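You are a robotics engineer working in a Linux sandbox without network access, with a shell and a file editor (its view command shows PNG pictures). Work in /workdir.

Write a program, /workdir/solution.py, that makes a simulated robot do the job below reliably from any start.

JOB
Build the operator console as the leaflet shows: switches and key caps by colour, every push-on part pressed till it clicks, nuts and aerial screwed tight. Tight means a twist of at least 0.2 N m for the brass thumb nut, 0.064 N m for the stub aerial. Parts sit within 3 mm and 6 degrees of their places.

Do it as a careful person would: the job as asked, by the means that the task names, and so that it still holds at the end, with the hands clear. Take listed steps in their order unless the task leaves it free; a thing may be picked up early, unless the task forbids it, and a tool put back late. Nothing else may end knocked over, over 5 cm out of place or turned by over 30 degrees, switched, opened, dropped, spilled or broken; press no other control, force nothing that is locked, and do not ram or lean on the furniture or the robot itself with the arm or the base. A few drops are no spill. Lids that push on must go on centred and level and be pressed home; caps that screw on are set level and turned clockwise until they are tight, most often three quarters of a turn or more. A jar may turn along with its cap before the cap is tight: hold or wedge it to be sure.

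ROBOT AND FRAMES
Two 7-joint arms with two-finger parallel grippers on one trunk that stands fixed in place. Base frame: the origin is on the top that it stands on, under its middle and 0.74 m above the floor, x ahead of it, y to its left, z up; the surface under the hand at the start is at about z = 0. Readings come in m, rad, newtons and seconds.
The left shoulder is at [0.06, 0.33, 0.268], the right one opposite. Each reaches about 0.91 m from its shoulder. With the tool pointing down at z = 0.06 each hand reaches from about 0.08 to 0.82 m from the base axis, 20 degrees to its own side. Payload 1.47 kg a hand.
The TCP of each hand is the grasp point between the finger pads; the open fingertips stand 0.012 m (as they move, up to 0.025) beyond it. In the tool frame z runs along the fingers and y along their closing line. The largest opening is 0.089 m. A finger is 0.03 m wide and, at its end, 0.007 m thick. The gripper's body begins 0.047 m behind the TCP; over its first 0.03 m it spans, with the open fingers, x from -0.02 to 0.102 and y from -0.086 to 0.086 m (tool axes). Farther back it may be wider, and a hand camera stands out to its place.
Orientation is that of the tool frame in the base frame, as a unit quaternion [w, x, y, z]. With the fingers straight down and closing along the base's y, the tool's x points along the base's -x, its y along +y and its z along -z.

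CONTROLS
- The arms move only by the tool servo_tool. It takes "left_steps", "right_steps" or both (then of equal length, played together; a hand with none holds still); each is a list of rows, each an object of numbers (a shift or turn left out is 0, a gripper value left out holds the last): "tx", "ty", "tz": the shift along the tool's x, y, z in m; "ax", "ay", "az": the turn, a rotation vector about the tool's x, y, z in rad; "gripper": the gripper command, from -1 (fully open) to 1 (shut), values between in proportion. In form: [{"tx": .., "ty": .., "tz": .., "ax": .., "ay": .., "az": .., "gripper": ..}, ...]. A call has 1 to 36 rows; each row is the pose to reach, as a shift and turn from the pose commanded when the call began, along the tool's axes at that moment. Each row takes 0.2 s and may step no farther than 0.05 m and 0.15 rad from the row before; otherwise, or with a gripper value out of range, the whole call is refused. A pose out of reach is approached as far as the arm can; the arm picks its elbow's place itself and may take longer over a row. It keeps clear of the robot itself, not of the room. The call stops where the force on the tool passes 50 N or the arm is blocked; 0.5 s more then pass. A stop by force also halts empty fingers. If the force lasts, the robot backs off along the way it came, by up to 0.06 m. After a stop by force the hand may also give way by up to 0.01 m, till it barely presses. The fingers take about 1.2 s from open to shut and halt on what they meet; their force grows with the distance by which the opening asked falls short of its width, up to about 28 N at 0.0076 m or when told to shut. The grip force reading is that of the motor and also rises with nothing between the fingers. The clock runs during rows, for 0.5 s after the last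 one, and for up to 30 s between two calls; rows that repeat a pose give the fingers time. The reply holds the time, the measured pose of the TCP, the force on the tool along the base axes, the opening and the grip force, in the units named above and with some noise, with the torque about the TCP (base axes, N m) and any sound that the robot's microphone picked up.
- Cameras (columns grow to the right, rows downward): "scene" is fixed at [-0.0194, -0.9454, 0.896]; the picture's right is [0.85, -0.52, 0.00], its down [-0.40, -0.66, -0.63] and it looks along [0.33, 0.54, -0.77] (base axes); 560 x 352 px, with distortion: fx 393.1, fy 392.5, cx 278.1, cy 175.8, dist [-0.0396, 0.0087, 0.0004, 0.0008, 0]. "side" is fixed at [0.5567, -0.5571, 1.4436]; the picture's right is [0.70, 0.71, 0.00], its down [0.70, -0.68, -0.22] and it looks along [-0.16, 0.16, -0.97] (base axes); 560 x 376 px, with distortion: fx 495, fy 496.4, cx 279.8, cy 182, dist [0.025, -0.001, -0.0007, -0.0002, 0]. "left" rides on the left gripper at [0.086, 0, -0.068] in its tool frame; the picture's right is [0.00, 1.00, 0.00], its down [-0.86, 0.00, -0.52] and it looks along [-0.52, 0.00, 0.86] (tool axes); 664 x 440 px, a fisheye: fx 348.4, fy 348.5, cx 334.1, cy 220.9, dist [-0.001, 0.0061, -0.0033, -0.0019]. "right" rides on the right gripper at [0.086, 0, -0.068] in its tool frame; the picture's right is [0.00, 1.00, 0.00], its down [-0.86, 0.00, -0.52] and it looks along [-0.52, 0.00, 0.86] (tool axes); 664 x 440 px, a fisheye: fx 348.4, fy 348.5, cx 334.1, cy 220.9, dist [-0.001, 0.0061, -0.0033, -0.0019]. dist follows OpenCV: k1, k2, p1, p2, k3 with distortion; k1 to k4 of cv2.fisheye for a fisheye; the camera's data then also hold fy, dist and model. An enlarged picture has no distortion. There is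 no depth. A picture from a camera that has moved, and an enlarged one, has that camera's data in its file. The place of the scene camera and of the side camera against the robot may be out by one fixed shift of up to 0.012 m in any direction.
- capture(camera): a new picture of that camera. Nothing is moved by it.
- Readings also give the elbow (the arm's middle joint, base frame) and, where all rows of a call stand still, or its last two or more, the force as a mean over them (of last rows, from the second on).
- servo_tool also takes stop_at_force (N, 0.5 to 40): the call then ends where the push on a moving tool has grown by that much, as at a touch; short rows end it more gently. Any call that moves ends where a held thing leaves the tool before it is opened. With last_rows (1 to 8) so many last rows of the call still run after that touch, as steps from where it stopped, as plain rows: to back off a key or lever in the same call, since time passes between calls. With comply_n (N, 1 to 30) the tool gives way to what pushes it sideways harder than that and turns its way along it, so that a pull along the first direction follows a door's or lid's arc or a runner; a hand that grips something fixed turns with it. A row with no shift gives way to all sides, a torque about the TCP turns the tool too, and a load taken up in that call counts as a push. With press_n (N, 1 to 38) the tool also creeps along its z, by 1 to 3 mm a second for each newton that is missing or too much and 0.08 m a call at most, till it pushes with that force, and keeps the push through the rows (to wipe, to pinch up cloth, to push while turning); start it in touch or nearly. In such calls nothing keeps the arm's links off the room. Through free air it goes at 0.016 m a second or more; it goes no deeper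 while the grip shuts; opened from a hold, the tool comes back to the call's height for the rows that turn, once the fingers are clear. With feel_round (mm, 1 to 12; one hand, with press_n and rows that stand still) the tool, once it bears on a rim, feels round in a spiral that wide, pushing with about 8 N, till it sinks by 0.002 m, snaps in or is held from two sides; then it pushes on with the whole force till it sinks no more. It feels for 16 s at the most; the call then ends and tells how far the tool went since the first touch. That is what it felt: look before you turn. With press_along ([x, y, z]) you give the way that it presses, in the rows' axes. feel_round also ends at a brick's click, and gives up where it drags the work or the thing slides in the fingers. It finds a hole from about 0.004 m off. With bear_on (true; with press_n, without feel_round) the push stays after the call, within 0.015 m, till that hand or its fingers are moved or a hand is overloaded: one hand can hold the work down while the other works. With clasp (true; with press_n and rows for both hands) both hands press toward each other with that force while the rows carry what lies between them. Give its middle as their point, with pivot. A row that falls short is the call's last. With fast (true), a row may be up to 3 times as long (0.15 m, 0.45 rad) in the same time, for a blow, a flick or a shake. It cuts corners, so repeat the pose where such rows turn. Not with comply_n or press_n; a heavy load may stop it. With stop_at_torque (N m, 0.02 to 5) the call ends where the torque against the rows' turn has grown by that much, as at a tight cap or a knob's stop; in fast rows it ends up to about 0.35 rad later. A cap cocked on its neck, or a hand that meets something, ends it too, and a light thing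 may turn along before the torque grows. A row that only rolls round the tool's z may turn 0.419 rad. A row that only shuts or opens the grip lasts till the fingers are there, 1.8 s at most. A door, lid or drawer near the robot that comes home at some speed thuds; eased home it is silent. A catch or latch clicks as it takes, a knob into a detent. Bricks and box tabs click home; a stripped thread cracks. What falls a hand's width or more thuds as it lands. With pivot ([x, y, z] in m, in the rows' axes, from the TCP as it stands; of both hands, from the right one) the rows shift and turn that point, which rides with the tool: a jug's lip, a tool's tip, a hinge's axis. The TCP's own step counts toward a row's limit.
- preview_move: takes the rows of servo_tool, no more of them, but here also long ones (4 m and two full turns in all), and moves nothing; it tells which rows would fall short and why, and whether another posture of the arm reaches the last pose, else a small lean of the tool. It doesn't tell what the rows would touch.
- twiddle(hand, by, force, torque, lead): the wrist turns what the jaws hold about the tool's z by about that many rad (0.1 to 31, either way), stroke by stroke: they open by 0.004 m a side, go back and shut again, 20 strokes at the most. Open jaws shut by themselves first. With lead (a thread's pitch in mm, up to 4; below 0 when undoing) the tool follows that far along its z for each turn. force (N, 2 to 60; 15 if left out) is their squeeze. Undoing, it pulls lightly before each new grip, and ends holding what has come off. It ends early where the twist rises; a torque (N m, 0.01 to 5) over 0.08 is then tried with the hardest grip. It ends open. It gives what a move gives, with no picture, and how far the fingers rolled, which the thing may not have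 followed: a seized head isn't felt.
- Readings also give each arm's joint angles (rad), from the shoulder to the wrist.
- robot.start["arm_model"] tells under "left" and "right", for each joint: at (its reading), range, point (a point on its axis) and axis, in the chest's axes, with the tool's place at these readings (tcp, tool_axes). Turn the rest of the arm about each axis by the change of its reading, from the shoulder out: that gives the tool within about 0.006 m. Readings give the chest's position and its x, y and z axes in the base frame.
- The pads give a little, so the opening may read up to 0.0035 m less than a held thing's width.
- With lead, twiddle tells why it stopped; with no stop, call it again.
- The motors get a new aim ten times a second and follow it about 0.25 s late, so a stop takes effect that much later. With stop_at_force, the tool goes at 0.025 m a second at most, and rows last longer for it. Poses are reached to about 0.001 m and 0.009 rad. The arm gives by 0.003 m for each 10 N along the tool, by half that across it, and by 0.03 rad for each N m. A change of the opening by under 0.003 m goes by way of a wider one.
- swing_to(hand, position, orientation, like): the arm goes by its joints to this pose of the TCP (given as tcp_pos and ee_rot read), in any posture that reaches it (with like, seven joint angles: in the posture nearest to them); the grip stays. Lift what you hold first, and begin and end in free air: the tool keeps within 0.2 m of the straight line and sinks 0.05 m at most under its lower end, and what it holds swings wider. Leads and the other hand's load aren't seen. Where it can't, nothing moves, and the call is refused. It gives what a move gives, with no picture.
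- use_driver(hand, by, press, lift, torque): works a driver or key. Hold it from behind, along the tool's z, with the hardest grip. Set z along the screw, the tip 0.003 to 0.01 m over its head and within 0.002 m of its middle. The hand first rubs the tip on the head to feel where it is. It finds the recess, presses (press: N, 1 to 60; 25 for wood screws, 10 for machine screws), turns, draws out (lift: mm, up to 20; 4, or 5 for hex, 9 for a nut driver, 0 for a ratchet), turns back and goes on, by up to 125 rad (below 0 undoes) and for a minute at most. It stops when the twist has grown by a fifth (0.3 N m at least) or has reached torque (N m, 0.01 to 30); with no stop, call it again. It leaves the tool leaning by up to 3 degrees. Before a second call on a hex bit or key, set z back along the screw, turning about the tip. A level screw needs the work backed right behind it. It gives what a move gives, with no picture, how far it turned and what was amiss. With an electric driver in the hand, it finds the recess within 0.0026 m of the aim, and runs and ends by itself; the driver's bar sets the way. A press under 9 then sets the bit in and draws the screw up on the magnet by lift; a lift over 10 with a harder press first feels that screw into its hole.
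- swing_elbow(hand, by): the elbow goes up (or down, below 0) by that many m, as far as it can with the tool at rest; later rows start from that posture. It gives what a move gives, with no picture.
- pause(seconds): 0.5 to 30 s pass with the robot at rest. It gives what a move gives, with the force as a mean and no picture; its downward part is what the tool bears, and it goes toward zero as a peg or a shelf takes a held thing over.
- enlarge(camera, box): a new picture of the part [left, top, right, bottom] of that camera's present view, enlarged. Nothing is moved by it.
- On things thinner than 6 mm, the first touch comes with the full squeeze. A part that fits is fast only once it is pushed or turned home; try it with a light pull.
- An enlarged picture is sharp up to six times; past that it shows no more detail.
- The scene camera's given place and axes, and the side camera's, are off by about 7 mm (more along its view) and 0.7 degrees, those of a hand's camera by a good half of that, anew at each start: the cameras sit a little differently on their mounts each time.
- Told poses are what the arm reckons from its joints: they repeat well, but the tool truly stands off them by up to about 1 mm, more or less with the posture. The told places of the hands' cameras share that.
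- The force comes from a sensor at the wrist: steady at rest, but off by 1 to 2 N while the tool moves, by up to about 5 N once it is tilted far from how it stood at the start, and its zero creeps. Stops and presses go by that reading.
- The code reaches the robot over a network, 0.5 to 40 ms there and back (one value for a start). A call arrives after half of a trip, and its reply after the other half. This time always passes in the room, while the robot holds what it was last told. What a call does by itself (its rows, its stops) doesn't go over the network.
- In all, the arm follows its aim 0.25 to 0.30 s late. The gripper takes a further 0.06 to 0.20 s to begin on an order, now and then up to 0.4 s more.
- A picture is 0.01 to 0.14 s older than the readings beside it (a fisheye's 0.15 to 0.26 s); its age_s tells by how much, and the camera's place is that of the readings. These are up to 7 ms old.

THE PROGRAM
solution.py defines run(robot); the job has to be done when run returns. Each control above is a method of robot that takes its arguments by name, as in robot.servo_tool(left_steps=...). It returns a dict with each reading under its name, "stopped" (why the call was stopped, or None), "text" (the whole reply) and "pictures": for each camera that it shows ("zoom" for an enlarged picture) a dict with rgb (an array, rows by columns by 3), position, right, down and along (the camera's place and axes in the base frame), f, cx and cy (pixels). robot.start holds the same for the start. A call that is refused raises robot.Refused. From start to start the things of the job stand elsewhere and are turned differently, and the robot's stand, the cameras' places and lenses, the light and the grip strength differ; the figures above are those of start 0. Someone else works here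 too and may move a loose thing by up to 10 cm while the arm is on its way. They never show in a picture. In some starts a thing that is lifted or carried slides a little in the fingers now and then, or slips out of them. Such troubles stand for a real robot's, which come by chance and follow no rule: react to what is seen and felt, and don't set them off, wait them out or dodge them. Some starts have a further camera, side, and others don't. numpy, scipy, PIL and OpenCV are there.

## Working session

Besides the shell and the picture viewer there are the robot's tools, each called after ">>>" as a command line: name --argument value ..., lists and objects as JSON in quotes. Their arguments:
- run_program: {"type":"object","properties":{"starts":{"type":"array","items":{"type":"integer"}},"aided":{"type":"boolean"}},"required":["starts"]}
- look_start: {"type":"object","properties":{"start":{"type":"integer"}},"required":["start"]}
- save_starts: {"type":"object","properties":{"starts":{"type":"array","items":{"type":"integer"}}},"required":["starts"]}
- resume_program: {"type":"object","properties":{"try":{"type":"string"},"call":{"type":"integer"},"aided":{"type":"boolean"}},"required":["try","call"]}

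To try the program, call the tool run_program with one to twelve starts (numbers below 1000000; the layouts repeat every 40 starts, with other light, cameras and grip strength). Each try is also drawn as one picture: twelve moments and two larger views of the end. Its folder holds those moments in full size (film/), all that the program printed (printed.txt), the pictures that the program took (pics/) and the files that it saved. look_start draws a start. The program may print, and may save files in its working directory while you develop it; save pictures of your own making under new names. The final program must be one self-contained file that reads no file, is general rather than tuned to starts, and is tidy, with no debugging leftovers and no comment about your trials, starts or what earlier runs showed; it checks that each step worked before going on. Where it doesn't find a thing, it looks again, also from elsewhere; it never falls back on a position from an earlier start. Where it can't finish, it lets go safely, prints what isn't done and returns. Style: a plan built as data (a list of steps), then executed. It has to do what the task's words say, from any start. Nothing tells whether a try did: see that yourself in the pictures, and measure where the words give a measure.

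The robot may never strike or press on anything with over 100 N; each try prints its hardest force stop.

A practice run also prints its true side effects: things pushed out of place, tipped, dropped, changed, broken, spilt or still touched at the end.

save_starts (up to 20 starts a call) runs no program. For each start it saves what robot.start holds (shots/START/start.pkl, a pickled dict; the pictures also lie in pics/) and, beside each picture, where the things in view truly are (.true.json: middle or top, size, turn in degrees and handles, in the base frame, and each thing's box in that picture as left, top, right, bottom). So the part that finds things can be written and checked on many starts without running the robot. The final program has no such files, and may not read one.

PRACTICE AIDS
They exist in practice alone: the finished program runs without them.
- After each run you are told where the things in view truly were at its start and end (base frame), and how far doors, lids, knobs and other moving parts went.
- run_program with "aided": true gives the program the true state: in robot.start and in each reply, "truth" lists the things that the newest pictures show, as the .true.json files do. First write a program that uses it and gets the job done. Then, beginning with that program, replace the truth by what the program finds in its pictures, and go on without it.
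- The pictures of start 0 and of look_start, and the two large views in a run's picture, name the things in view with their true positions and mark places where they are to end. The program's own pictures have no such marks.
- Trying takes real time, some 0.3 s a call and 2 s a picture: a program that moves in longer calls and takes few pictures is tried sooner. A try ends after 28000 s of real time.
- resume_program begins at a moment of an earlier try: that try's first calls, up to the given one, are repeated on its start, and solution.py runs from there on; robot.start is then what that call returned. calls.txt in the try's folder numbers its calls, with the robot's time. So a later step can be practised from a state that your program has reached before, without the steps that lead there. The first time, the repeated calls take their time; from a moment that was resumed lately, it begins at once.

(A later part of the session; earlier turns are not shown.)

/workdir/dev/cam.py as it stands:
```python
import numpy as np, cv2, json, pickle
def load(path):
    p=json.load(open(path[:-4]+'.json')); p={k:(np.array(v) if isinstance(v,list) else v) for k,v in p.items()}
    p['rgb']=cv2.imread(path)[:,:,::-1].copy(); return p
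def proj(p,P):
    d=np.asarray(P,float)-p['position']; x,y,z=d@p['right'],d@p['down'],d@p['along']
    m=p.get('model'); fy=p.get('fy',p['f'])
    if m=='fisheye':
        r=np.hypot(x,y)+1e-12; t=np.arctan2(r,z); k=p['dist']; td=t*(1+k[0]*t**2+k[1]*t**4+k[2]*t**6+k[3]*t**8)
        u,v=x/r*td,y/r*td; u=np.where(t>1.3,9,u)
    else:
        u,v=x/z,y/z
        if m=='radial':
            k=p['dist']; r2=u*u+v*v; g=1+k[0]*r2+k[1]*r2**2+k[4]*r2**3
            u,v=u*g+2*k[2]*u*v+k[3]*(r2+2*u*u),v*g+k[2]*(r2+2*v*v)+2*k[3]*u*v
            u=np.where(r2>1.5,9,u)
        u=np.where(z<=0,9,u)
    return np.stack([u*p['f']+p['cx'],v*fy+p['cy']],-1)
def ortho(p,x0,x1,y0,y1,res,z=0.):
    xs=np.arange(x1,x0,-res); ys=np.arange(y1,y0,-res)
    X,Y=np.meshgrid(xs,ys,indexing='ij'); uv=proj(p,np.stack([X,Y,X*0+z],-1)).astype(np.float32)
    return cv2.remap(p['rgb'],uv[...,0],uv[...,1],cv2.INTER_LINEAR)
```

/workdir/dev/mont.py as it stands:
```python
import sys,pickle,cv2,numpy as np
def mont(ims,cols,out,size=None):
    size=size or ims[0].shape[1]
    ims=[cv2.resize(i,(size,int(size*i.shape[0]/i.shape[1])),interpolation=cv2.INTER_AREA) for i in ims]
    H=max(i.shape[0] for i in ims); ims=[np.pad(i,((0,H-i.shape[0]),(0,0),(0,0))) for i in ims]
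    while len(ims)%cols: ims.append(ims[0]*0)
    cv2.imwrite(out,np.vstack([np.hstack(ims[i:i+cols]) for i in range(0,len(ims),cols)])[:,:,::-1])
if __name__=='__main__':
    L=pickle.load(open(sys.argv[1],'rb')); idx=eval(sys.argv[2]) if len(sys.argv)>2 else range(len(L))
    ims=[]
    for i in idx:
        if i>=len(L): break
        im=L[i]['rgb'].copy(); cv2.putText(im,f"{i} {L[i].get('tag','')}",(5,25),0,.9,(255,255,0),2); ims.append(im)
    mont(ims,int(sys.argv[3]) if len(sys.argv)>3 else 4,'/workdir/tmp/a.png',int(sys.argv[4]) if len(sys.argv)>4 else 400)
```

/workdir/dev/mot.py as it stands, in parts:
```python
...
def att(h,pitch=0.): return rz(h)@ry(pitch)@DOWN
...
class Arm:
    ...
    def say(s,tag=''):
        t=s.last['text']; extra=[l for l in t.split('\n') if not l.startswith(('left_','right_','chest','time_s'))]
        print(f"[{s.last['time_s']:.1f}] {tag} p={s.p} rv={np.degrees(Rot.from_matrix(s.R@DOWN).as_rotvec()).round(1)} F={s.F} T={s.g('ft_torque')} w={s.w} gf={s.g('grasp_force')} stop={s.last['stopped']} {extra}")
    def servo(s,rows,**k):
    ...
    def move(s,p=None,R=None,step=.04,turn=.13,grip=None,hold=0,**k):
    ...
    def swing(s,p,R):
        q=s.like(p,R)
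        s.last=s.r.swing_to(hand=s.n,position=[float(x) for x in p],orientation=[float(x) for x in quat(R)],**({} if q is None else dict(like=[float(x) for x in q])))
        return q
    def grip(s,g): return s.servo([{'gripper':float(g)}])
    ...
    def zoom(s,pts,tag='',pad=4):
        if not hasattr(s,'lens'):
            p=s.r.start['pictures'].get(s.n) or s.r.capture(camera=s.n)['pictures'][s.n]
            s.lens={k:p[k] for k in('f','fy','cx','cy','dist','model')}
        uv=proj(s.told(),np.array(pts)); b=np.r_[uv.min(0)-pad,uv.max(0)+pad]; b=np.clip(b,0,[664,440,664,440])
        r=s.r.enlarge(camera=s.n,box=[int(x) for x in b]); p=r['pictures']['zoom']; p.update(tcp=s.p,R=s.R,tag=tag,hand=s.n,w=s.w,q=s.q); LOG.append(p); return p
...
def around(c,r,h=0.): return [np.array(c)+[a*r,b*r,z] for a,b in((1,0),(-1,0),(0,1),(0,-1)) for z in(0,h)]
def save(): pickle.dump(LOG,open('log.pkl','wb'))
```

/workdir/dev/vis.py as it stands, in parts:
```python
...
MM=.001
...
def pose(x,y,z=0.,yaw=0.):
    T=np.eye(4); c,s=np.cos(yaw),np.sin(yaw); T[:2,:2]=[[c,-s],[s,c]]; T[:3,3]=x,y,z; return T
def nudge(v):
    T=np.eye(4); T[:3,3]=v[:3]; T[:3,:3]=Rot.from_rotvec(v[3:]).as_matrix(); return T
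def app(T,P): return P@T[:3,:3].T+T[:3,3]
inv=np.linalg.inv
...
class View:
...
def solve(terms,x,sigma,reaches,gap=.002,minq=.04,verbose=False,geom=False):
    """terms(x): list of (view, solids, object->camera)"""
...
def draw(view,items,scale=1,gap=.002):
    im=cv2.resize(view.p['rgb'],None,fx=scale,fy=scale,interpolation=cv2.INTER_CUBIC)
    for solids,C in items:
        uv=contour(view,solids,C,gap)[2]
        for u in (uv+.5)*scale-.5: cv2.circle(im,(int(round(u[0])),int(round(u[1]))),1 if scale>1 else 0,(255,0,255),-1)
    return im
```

View /workdir/tmp/a.png

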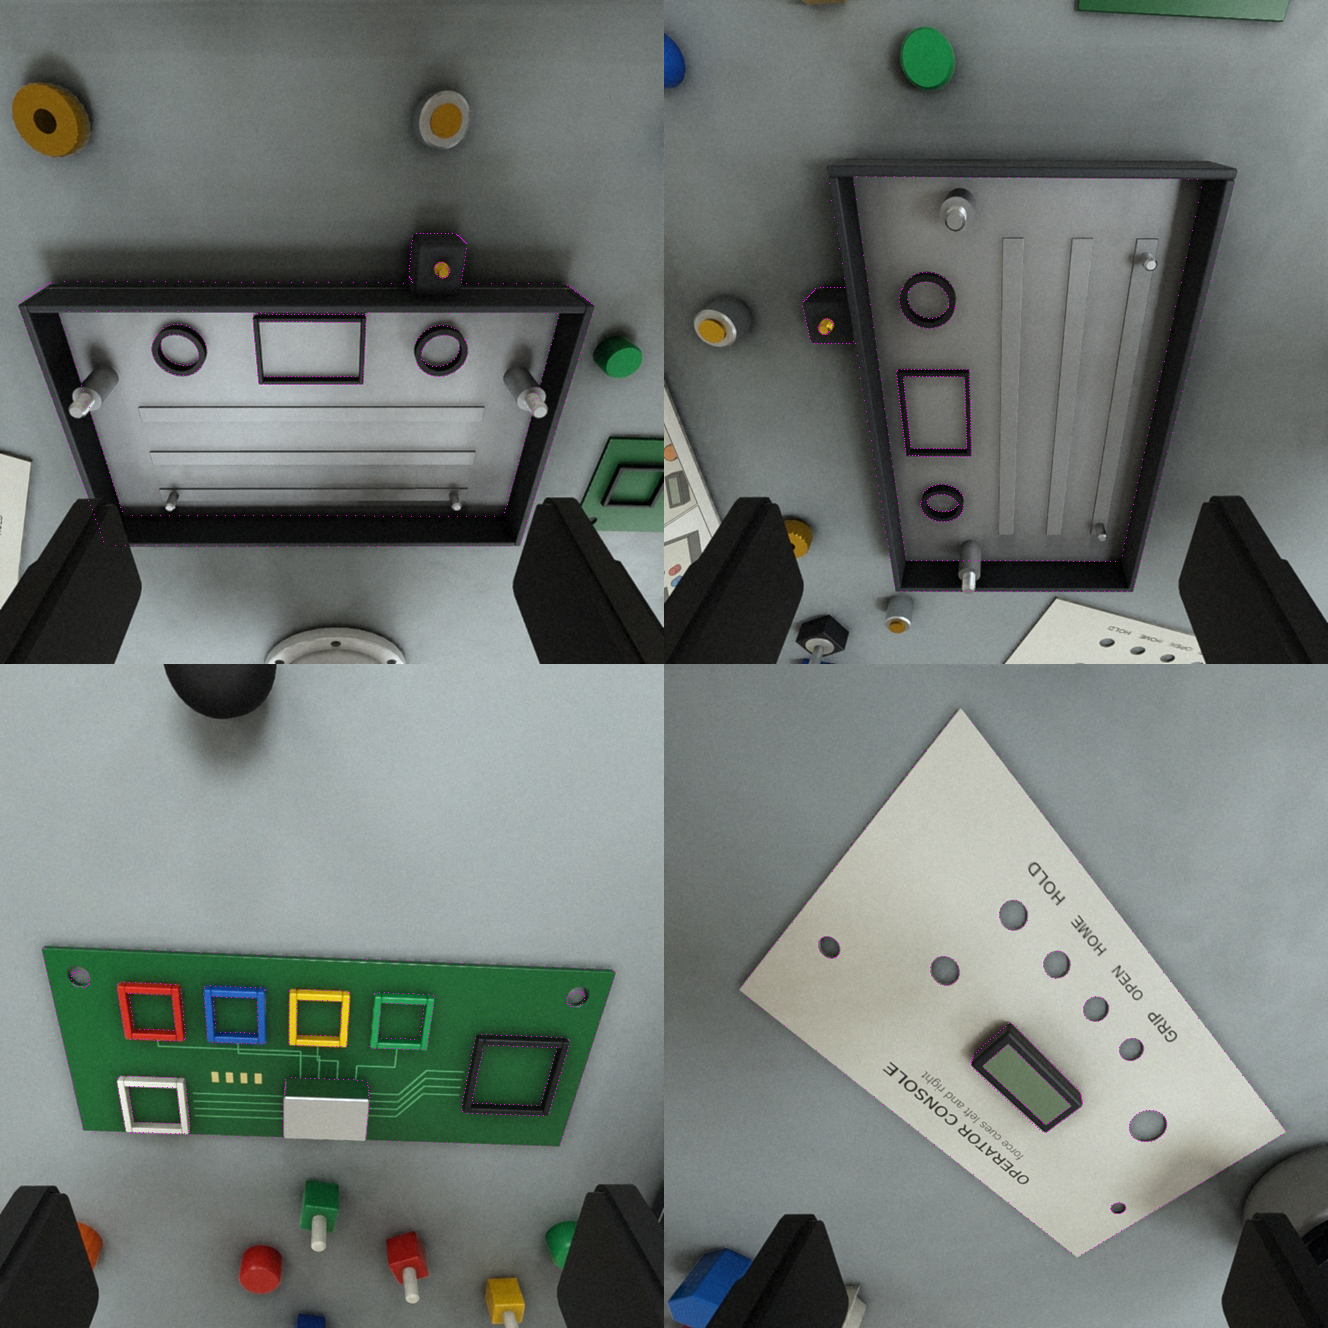

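```bash
cd /workdir; cat > solution.py <<'E'
import sys; sys.path.insert(0,'/workdir/dev')
from mot import *
def view(a,c,h,z,ahead,r,tag,ht=.03):
    R=att(h); p=np.array([c[0]-ahead*np.cos(h),c[1]-ahead*np.sin(h),z])
    if np.linalg.norm(a.p-p)>.12 or Rot.from_matrix(a.R.T@R).magnitude()>.1:
        a.move([*a.p[:2],.16]); a.swing([*p[:2],.16],R)
    a.move(p,R,hold=1); a.zoom(around([*c,0],r,ht),tag)
def run(robot):
    L,Rr=Arm(robot,'left'),Arm(robot,'right')
    L.move(L.p+[0,0,.08]); L.swing([.35,.45,.3],att(-1.2))
    Rr.last=L.last
    for n,c,h,ht in [('switch',(.446,-.604),-.3,.031),('cap',(.523,-.603),-.3,.013),('aerial',(.555,-.67),-.3,.06),('knob',(.382,-.717),-.3,.016),('encoder',(.351,-.779),-.3,.033),('grip',(.15,-.621),-1.57,.037),
        ('motor',(.421,-.129),.9,.022),('nut',(.486,-.212),.7,.016),('joy',(.487,-.096),.9,.036),('battery',(.507,-.023),.9,.019)]:
        r=.03 if n in('battery','aerial') else .022
        view(Rr,c,h,.085,.14,r,n,ht); view(Rr,c,h,.085,.0,r,n,ht); view(Rr,c,h,.085,-.07,r,n,ht)
    S=[.334,-.315]
    for h in (.5,3.14):
      for x,y,n in((.364,-.203,'stud'),(.364,-.427,'stud'),(.282,-.225,'peg'),(.282,-.405,'peg'),(.428,-.375,'boss')):
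        view(Rr,(x,y),h,.1,.06 if h<1 else .02,.025,n,.04)
    a=Rr
    a.move([*a.p[:2],.16]); a.swing([.36,.08,.16],att(1.2)); a.move([.36,.08,.06],att(1.2))
    for g in (-1,-.5,0,.3,.5,.7,1):
        a.move([.36,.08,.04],att(1.2)); a.grip(g); a.move(hold=1); a.say(f'g={g}')
        a.zoom([a.p+a.R@[x,y,z] for x in(-.02,.02) for y in(-.06,.06) for z in(-.03,.03)],f'fingers {g}')
        a.move([.36,.08,0.005],att(1.2),step=.002,stop_at_force=3); a.say('touch'); a.move(hold=2); a.say('   ')
    a.move([.36,.08,.1],att(1.2))
    save()
E
```

```text
(no output)
```

>>> run_program --starts '[0]'

```text
start 0: the program ran to its end; ended at 205 s after 188 calls; force stops 0; side effects: none; picture: runs/007_start0/film.png
truly, at the start (base frame, m): battery pack middle [0.507, -0.023, 0.01], turned -110.0 degrees; circuit board middle [0.275, -0.595, 0.009], turned -92.0 degrees; face plate middle [0.212, -0.014, 0.009], turned -23.0 degrees; rumble motor middle [0.421, -0.129, 0.011], turned -118.0 degrees; brass thumb nut middle [0.526, 0.077, 0.008], turned -148.0 degrees; rumble motor middle [0.487, -0.37, 0.011], turned 29.0 degrees; brass thumb nut middle [0.486, -0.212, 0.008], turned -102.0 degrees; joystick module middle [0.487, -0.096, 0.018], turned -63.0 degrees; joystick grip middle [0.15, -0.621, 0.019], turned 28.0 degrees; encoder module middle [0.351, -0.779, 0.017], turned -2.0 degrees; speed knob middle [0.382, -0.717, 0.008], turned 0.0 degrees; green key switch middle [0.349, -0.598, 0.016], turned -99.0 degrees; green key cap middle [0.376, -0.48, 0.007], turned -55.0 degrees; yellow key switch middle [0.415, -0.505, 0.016], turned -87.0 degrees; yellow key cap middle [0.523, -0.603, 0.007], turned -67.0 degrees; blue key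 switch middle [0.446, -0.604, 0.016], turned -102.0 degrees
truly, at the end (base frame, m): battery pack middle [0.507, -0.023, 0.01], turned -110.0 degrees; circuit board middle [0.275, -0.595, 0.009], turned -92.0 degrees; face plate middle [0.212, -0.014, 0.009], turned -23.0 degrees; rumble motor middle [0.421, -0.129, 0.011], turned -118.0 degrees; brass thumb nut middle [0.526, 0.077, 0.008], turned -148.0 degrees; rumble motor middle [0.487, -0.37, 0.011], turned 29.0 degrees; brass thumb nut middle [0.486, -0.212, 0.008], turned -102.0 degrees; joystick module middle [0.487, -0.096, 0.018], turned -63.0 degrees; joystick grip middle [0.15, -0.621, 0.019], turned 28.0 degrees; encoder module middle [0.351, -0.779, 0.017], turned -2.0 degrees; speed knob middle [0.382, -0.717, 0.008], turned 0.0 degrees; green key switch middle [0.349, -0.598, 0.016], turned -99.0 degrees; green key cap middle [0.376, -0.48, 0.007], turned -55.0 degrees; yellow key switch middle [0.415, -0.505, 0.016], turned -87.0 degrees; yellow key cap middle [0.523, -0.603, 0.007], turned -67.0 degrees; blue key switch middle [0.446, -0.604, 0.016], turned -102.0 degrees
.283]"]
[189.5] touch p=[0.36   0.0805 0.0249] rv=[ 0.   0.1 69. ] F=[ 0.3 -0.5  0.6] T=[0.06 0.08 0.  ] w=0.022 gf=0.0 stop=stopped in row 10 (right hand): the force on the tool changed by as much as was asked; the commanded pose now lies on the row's line, as far along as the tool got ["right joints allow a turn about the tool's z of: [0.873, -6.283]", "stopped in row 10 (right hand): the force on the tool changed by as much as was asked; the commanded pose now lies on the row's line, as far along as the tool got"]
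[190.7]     p=[0.36   0.0806 0.0249] rv=[ 0.   0.1 69. ] F=[ 0.2 -0.3  0.3] T=[0.02 0.03 0.  ] w=0.022 gf=0.1 stop=None ["right joints allow a turn about the tool's z of: [0.873, -6.283]"]
[193.3] g=0.7 p=[0.3601 0.0794 0.04  ] rv=[-0.1  0.1 68.5] F=[ 0.  -0.1 -0.4] T=[0.01 0.   0.01] w=0.0128 gf=0.0 stop=None ["right joints allow a turn about the tool's z of: [0.873, -6.283]"]
[195.8] touch p=[0.3603 0.0796 0.0249] rv=[-0.1  0.1 68.5] F=[-0.3 -0.3  0.7] T=[0.   0.02 0.  ] w=0.0128 gf=0.0 stop=stopped in row 10 (right hand): the force on the tool changed by as much as was asked; the commanded pose now lies on the row's line, as far along as the tool got ["right joints allow a turn about the tool's z of: [0.873, -6.283]", "stopped in row 10 (right hand): the force on the tool changed by as much as was asked; the commanded pose now lies on the row's line, as far along as the tool got"]
[197.0]     p=[0.3604 0.0797 0.0249] rv=[-0.1  0.1 68.5] F=[ 0.  -0.2  0.6] T=[0.01 0.03 0.  ] w=0.0128 gf=0.2 stop=None ["right joints allow a turn about the tool's z of: [0.873, -6.283]"]
[199.8] g=1 p=[0.3592 0.0801 0.0398] rv=[ 0.1 -0.4 69.1] F=[0.1 0.  0. ] T=[-0.01  0.03  0.  ] w=0.0 gf=23.1 stop=None ["right joints allow a turn about the tool's z of: [0.873, -6.283]"]
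[202.4] touch p=[0.3595 0.0802 0.0242] rv=[ 0.1 -0.4 69. ] F=[ 0.2 -0.2  1. ] T=[0.01 0.05 0.01] w=0.0 gf=22.4 stop=stopped in row 10 (right hand): the force on the tool changed by as much as was asked; the commanded pose now lies on the row's line, as far along as the tool got ["right joints allow a turn about the tool's z of: [0.873, -6.283]", "stopped in row 10 (right hand): the force on the tool changed by as much as was asked; the commanded pose now lies on the row's line, as far along as the tool got"]
[203.6]     p=[0.3594 0.0802 0.0242] rv=[ 0.1 -0.4 69. ] F=[ 0.1 -0.1  0.3] T=[0.02 0.   0.01] w=0.0 gf=23.0 stop=None ["right joints allow a turn about the tool's z of: [0.873, -6.283]"]
```

```bash
cd /workdir; python3 dev/mont.py runs/007_start0/log.pkl "range(30)" 6 280
```

```text
(no output)
```

View /workdir/tmp/a.png

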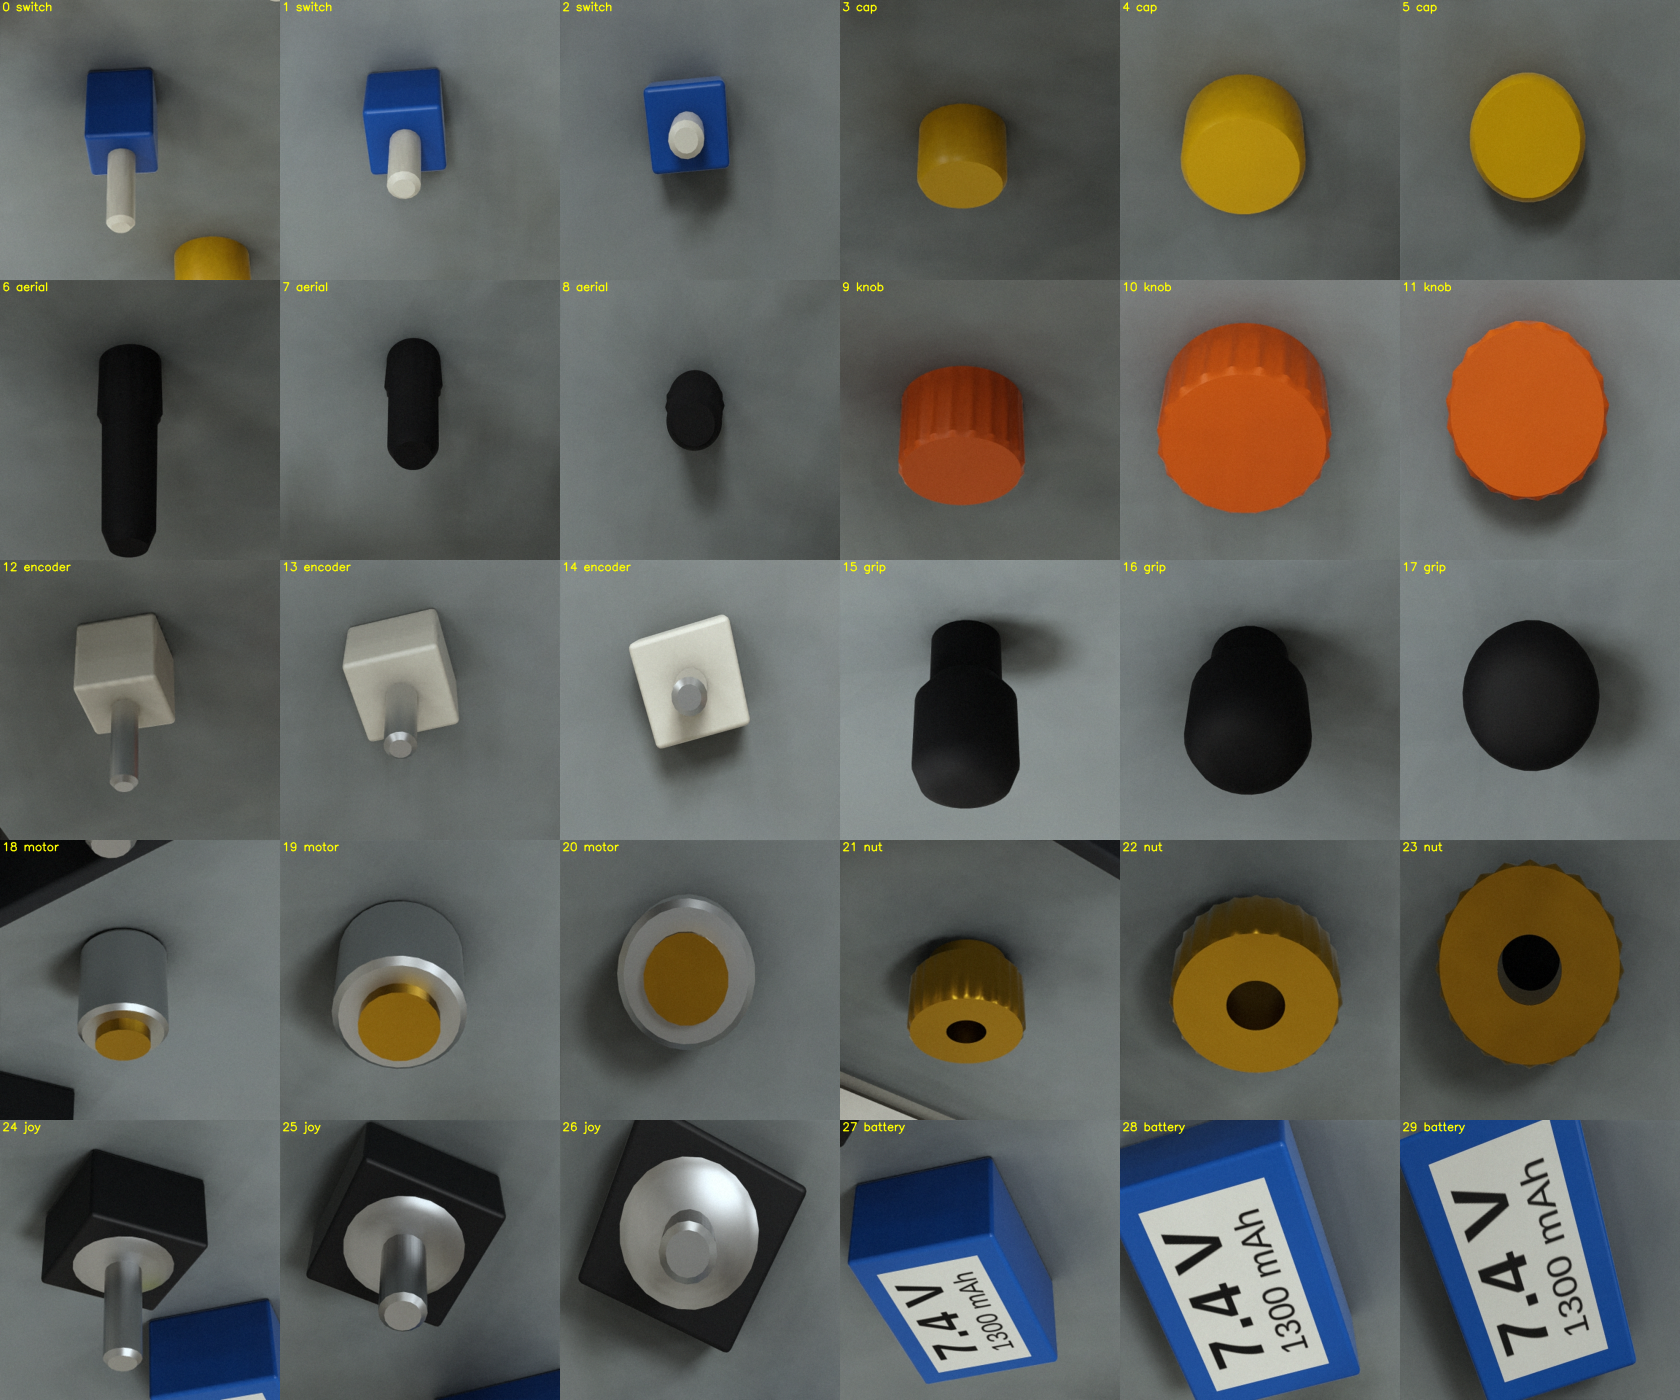

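```bash
cd /workdir; grep -E "g=|\]     p" runs/007_start0/printed.txt | cut -c1-130; sed -i "s/if not l.startswith(('left_','right_','chest','time_s'))/if not l.startswith(('left_','right_','chest','time_s','left joints','right joints'))/; s/ stop={s.last\['stopped'\]} {extra}/ {extra}/" dev/mot.py; python3 dev/mont.py runs/007_start0/log.pkl "[30,31,32,34,35,37,38,39,40,42,44,46]" 4 400
```

```text
[158.7] g=-1 p=[0.3596 0.0794 0.04  ] rv=[ 0.  -0.1 68.4] F=[ 0.2 -0.1  0.2] T=[ 0.02  0.05 -0.01] w=0.0887 gf=0.1 stop=None ["rig
[163.6]     p=[0.3597 0.0803 0.012 ] rv=[ 0.  -0.1 68.9] F=[ 0.  -0.1  1. ] T=[-0.03  0.    0.02] w=0.0887 gf=0.0 stop=None ["righ
[166.5] g=-0.5 p=[0.3605 0.0799 0.04  ] rv=[ 0.  -0.1 68.4] F=[ 0.3 -0.1  0. ] T=[0.   0.06 0.  ] w=0.0668 gf=0.0 stop=None ["righ
[170.7]     p=[0.3606 0.0798 0.0193] rv=[-0.1 -0.1 68.9] F=[-0.2  0.   0.7] T=[-0.03  0.02 -0.01] w=0.0668 gf=0.3 stop=None ["righ
[173.8] g=0 p=[0.3591 0.0797 0.0398] rv=[ 0.4  0.1 68.9] F=[-0.4 -0.1  0.1] T=[ 0.   -0.04  0.  ] w=0.0448 gf=0.1 stop=None ["righ
[177.6]     p=[0.3601 0.0801 0.0233] rv=[-0.1 -0.1 68.4] F=[-0.3 -0.3  0.5] T=[ 0.03 -0.01 -0.01] w=0.0448 gf=0.3 stop=None ["righ
[180.5] g=0.3 p=[0.3598 0.08   0.0395] rv=[-0.1  0.  69. ] F=[ 0.5 -0.1  0. ] T=[ 0.    0.09 -0.01] w=0.0308 gf=0.0 stop=None ["ri
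[184.2]     p=[0.3598 0.0798 0.0244] rv=[-0.1  0.  69. ] F=[ 0.  -0.3  0.1] T=[0.05 0.   0.  ] w=0.0308 gf=0.1 stop=None ["right j
[187.0] g=0.5 p=[0.3601 0.0802 0.0402] rv=[ 0.4  0.2 68.5] F=[ 0.  -0.2  0.4] T=[ 0.02  0.02 -0.01] w=0.022 gf=0.0 stop=None ["rig
[190.7]     p=[0.36   0.0806 0.0249] rv=[ 0.   0.1 69. ] F=[ 0.2 -0.3  0.3] T=[0.02 0.03 0.  ] w=0.022 gf=0.1 stop=None ["right jo
[193.3] g=0.7 p=[0.3601 0.0794 0.04  ] rv=[-0.1  0.1 68.5] F=[ 0.  -0.1 -0.4] T=[0.01 0.   0.01] w=0.0128 gf=0.0 stop=None ["right
[197.0]     p=[0.3604 0.0797 0.0249] rv=[-0.1  0.1 68.5] F=[ 0.  -0.2  0.6] T=[0.01 0.03 0.  ] w=0.0128 gf=0.2 stop=None ["right j
[199.8] g=1 p=[0.3592 0.0801 0.0398] rv=[ 0.1 -0.4 69.1] F=[0.1 0.  0. ] T=[-0.01  0.03  0.  ] w=0.0 gf=23.1 stop=None ["right joi
[203.6]     p=[0.3594 0.0802 0.0242] rv=[ 0.1 -0.4 69. ] F=[ 0.1 -0.1  0.3] T=[0.02 0.   0.01] w=0.0 gf=23.0 stop=None ["right joi
```

View /workdir/tmp/a.png

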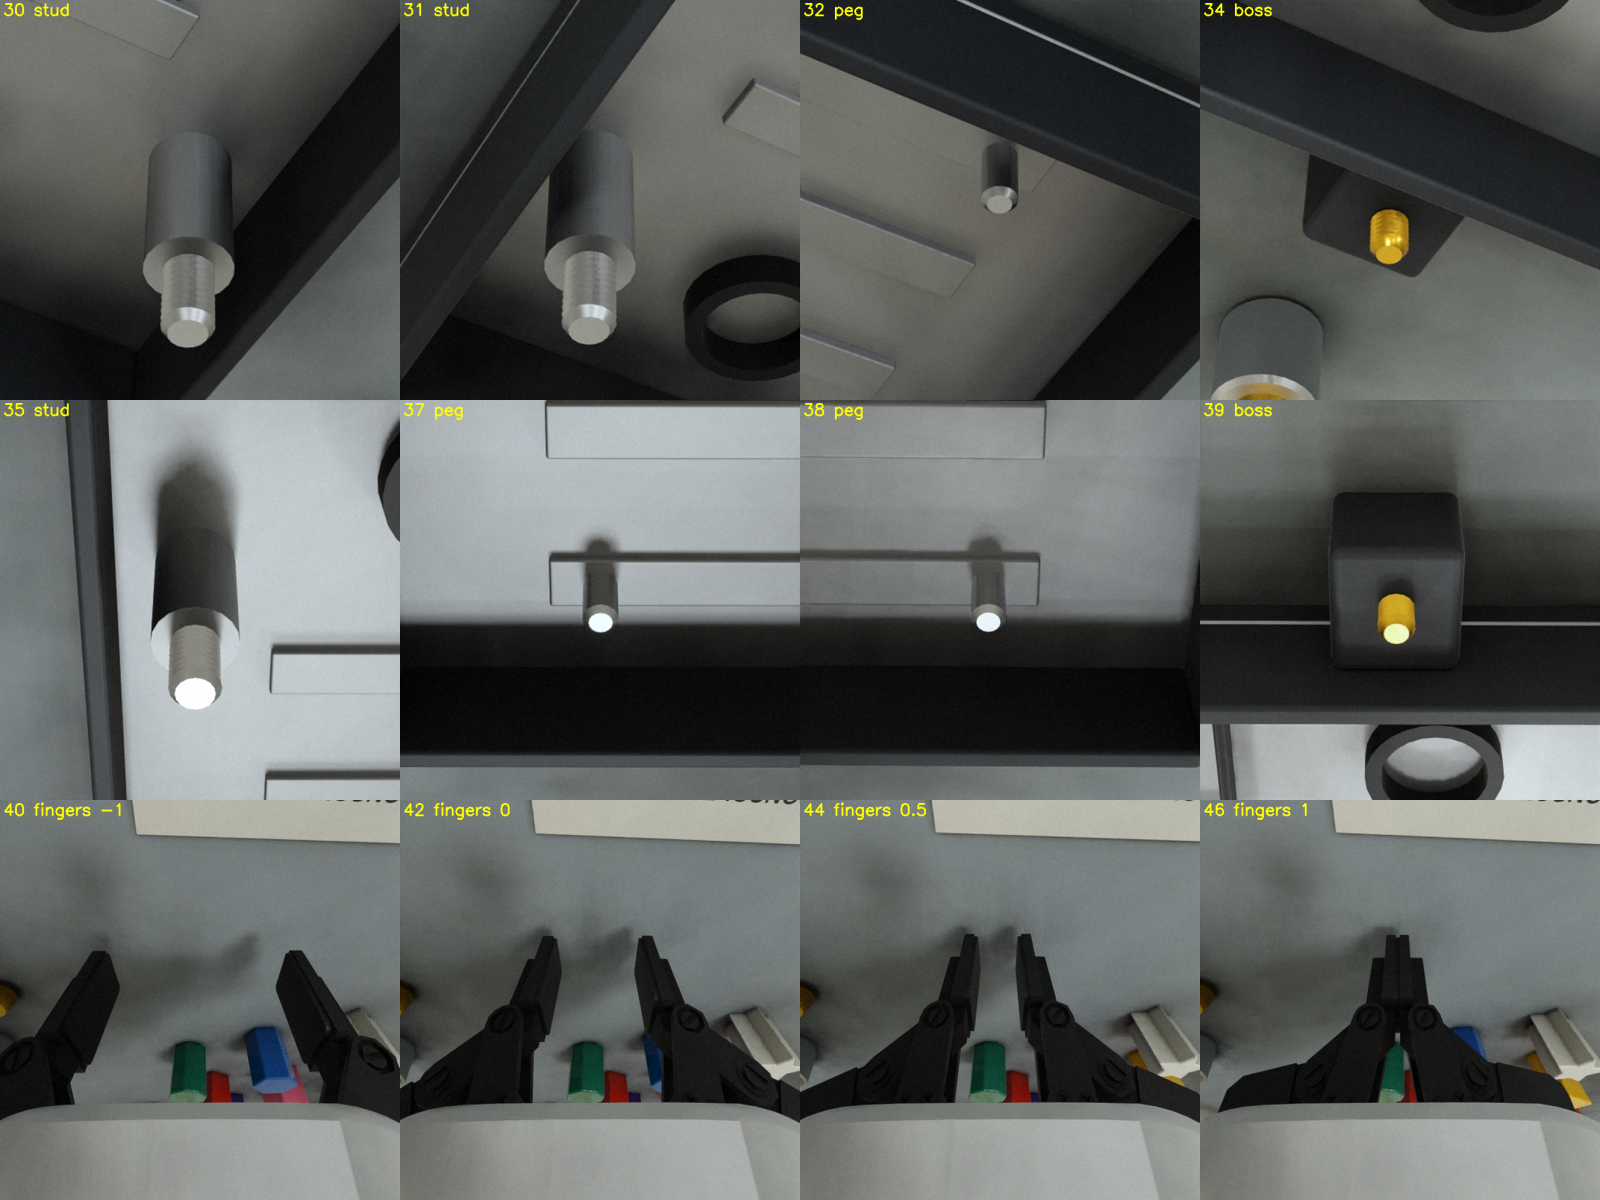

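```bash
cd /workdir; cat > dev/geo2.py <<'E'
import sys,pickle; sys.path.insert(0,'/workdir/dev')
from vis import *
from mont import mont
L=pickle.load(open('/workdir/runs/007_start0/log.pkl','rb')); m=nudge(np.array([.0008,-.002,.0054,-.0058,.0042,0]))
S=Solid;O=(0,0)
D={
'switch':((.446,-.604,-102),dict(w=15,h=15,d=5.5,H=30,t=4),lambda g:[S('blue',O,(0,g.h),(g.w,g.w)),S('white',O,(g.h,g.H),g.d),S('white',O,(g.H,g.H+1),g.d,top=g.t)]),
'cap':((.523,-.603,0),dict(d=20,h=11.5,H=13,t=17),lambda g:[S('yellow',O,(0,g.h),g.d),S('yellow',O,(g.h,g.H),g.d,top=g.t)]),
'aerial':((.5525,-.668,0),dict(d=15,h=18,d1=13,d2=11,h2=52,H=56,t=8),lambda g:[S('black',O,(0,g.h),g.d),S('black',O,(g.h,g.h2),g.d1,top=g.d2),S('black',O,(g.h2,g.H),g.d2,top=g.t)]),
'knob':((.382,-.717,0),dict(d=27.5,h=16),lambda g:[S('orange',O,(0,g.h),g.d)]),
'encoder':((.351,-.779,-2),dict(w=19,h=15,d=5.5,H=33),lambda g:[S('white',O,(0,g.h),(g.w,g.w)),S('hole',O,(g.h,g.H),g.d)]),
'grip':((.15,-.621,0),dict(n=15,h0=12,h1=16,d=24,d2=24,h2=32,H=37,t=18),lambda g:[S('black',O,(0,g.h0),g.n),S('black',O,(g.h0,g.h1),g.n,top=g.d),S('black',O,(g.h1,g.h2),g.d,top=g.d2),S('black',O,(g.h2,g.H),g.d2,top=g.t)]),
'motor':((.421,-.129,0),dict(d=20,h=18,b=12,H=22),lambda g:[S('can',O,(0,g.h),g.d),S('brass',O,(g.h,g.H),g.b)]),
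'nut':((.486,-.212,0),dict(c=20,h=4,d=25,H=16,b=8),lambda g:[S('brass',O,(0,g.h),g.c),S('brass',O,(g.h,g.H),g.d),S('black',O,(g.H-.01,g.H+.01),g.b)]),
'joy':((.487,-.096,-63),dict(w=28,h=15,dd=22,dh=18,d=7.5,H=36),lambda g:[S('black',O,(0,g.h),(g.w,g.w)),S('metal',O,(g.h,g.dh),g.dd,top=8),S('metal',O,(g.dh,g.H),g.d)]),
'battery':((.507,-.023,-110),dict(w=50,d=32,h=19,lw=40,ld=24),lambda g:[S('blue',O,(0,g.h),(g.w,g.d)),S('white',O,(g.h-.01,g.h+.02),(g.lw,g.ld))]),
}
ims=[]
for n,(c,G,f) in D.items():
    V=[View(p,m) for p in L if p['tag']==n]; K=list(G)
    def mk(geo):
        def terms(x):
            M=f(type('G',(),dict(zip(K,x[3:]*1000)) if geo else G)); return [(v,M,inv(v.T)@pose(x[0],x[1],0,x[2])) for v in V]
        return terms
    x=[c[0]-.001,c[1],np.radians(c[2])]
    if n=='aerial':
        v=V[2]; d=v.T[:3,:3]@np.r_[(np.array([695-560,410-280])*664/280-v.c)/v.f,1]; x[:2]=(v.T[:3,3]+d*(.03-v.T[2,3])/d[2])[:2]
    sg=[.01,.01,.05 if n in('switch','encoder','joy','battery') else 1e-6]
    x,i=solve(mk(0),x,sg,[.004,.002,.001],gap=.001)
    x,i=solve(mk(1),np.r_[x,np.array(list(G.values()))*MM],sg+[.002]*len(K),[.002,.002,.001,.001,.0005,.0005],gap=.001,geom=True)
    print(n,x[:2].round(4),np.degrees(x[2]).round(1),{k:round(v*1000,1) for k,v in zip(K,x[3:].tolist())},round(i['match'],2))
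    ims+=[draw(t[0],[t[1:]],scale=2,gap=.001) for t in mk(1)(x)[:2]]
mont(ims,5,'/workdir/tmp/a.png',330)
# triangulate tops of studs, pegs, boss: (picture, pixel in the 400-px montage)
def tri(l):
    A=np.zeros((3,3));b=np.zeros(3)
    for i,u,v in l:
        V=View(L[i],m); d=V.T[:3,:3]@np.r_[((np.array([u,v])+.5)*664/400-.5-V.c)/V.f,1]; d/=np.linalg.norm(d); M=np.eye(3)-np.outer(d,d); A+=M; b+=M@V.T[:3,3]
    return (app(inv(pose(.3338,-.3151,0,-1.5761)),np.linalg.solve(A,b))*1000).round(1)
print('stud top',tri([(30,187,333),(35,195,293)]),'post top',tri([(30,188.5,267),(35,195,239)]),'peg top',tri([(32,199,204),(37,200.5,222)]),'peg foot',tri([(32,199,154),(37,200,178)]),'boss',tri([(34,189,254),(39,196,233)]))
E
time python3 dev/geo2.py
```

```text
switch [ 0.4433 -0.6046] -102.4 {'w': 14.9, 'h': 16.6, 'd': 6.1, 'H': 31.3, 't': 4.8} 0.49
cap [ 0.5207 -0.6038] 0.0 {'d': 20.0, 'h': 11.6, 'H': 14.8, 't': 16.0} 0.45
aerial [ 0.5528 -0.6697] -0.0 {'d': 17.7, 'h': 18.7, 'd1': 13.0, 'd2': 12.9, 'h2': 54.1, 'H': 56.0, 't': 8.0} 0.39
knob [ 0.3792 -0.7173] 0.0 {'d': 28.0, 'h': 14.5} 0.38
encoder [ 0.3483 -0.7805] -2.3 {'w': 18.5, 'h': 16.1, 'd': 6.1, 'H': 32.1} 0.58
grip [ 0.1481 -0.6197] -0.0 {'n': 14.5, 'h0': 12.0, 'h1': 15.2, 'd': 22.4, 'd2': 25.5, 'h2': 31.5, 'H': 35.7, 't': 24.1} 0.47
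motor [ 0.4207 -0.1299] -0.0 {'d': 20.0, 'h': 18.2, 'b': 12.0, 'H': 22.6} 0.5
nut [ 0.4844 -0.2132] -0.0 {'c': 15.2, 'h': 3.8, 'd': 25.0, 'H': 15.1, 'b': 8.9} 0.58
joy [ 0.4855 -0.0969] -63.5 {'w': 28.0, 'h': 15.0, 'dd': 22.4, 'dh': 18.0, 'd': 7.6, 'H': 34.6} 0.43
battery [ 0.5068 -0.0245] -110.3 {'w': 49.2, 'd': 30.1, 'h': 20.0, 'lw': 40.0, 'ld': 23.3} 0.34
stud top [-111.6   29.9   44.1] post top [-111.8   30.    31.6] peg top [-88.6 -55.9  22.1] peg foot [-88.8 -55.5  10.1] boss [60.1 94.3 29.7]
real	0m3.165s
user	0m2.521s
sys	0m0.371s
```

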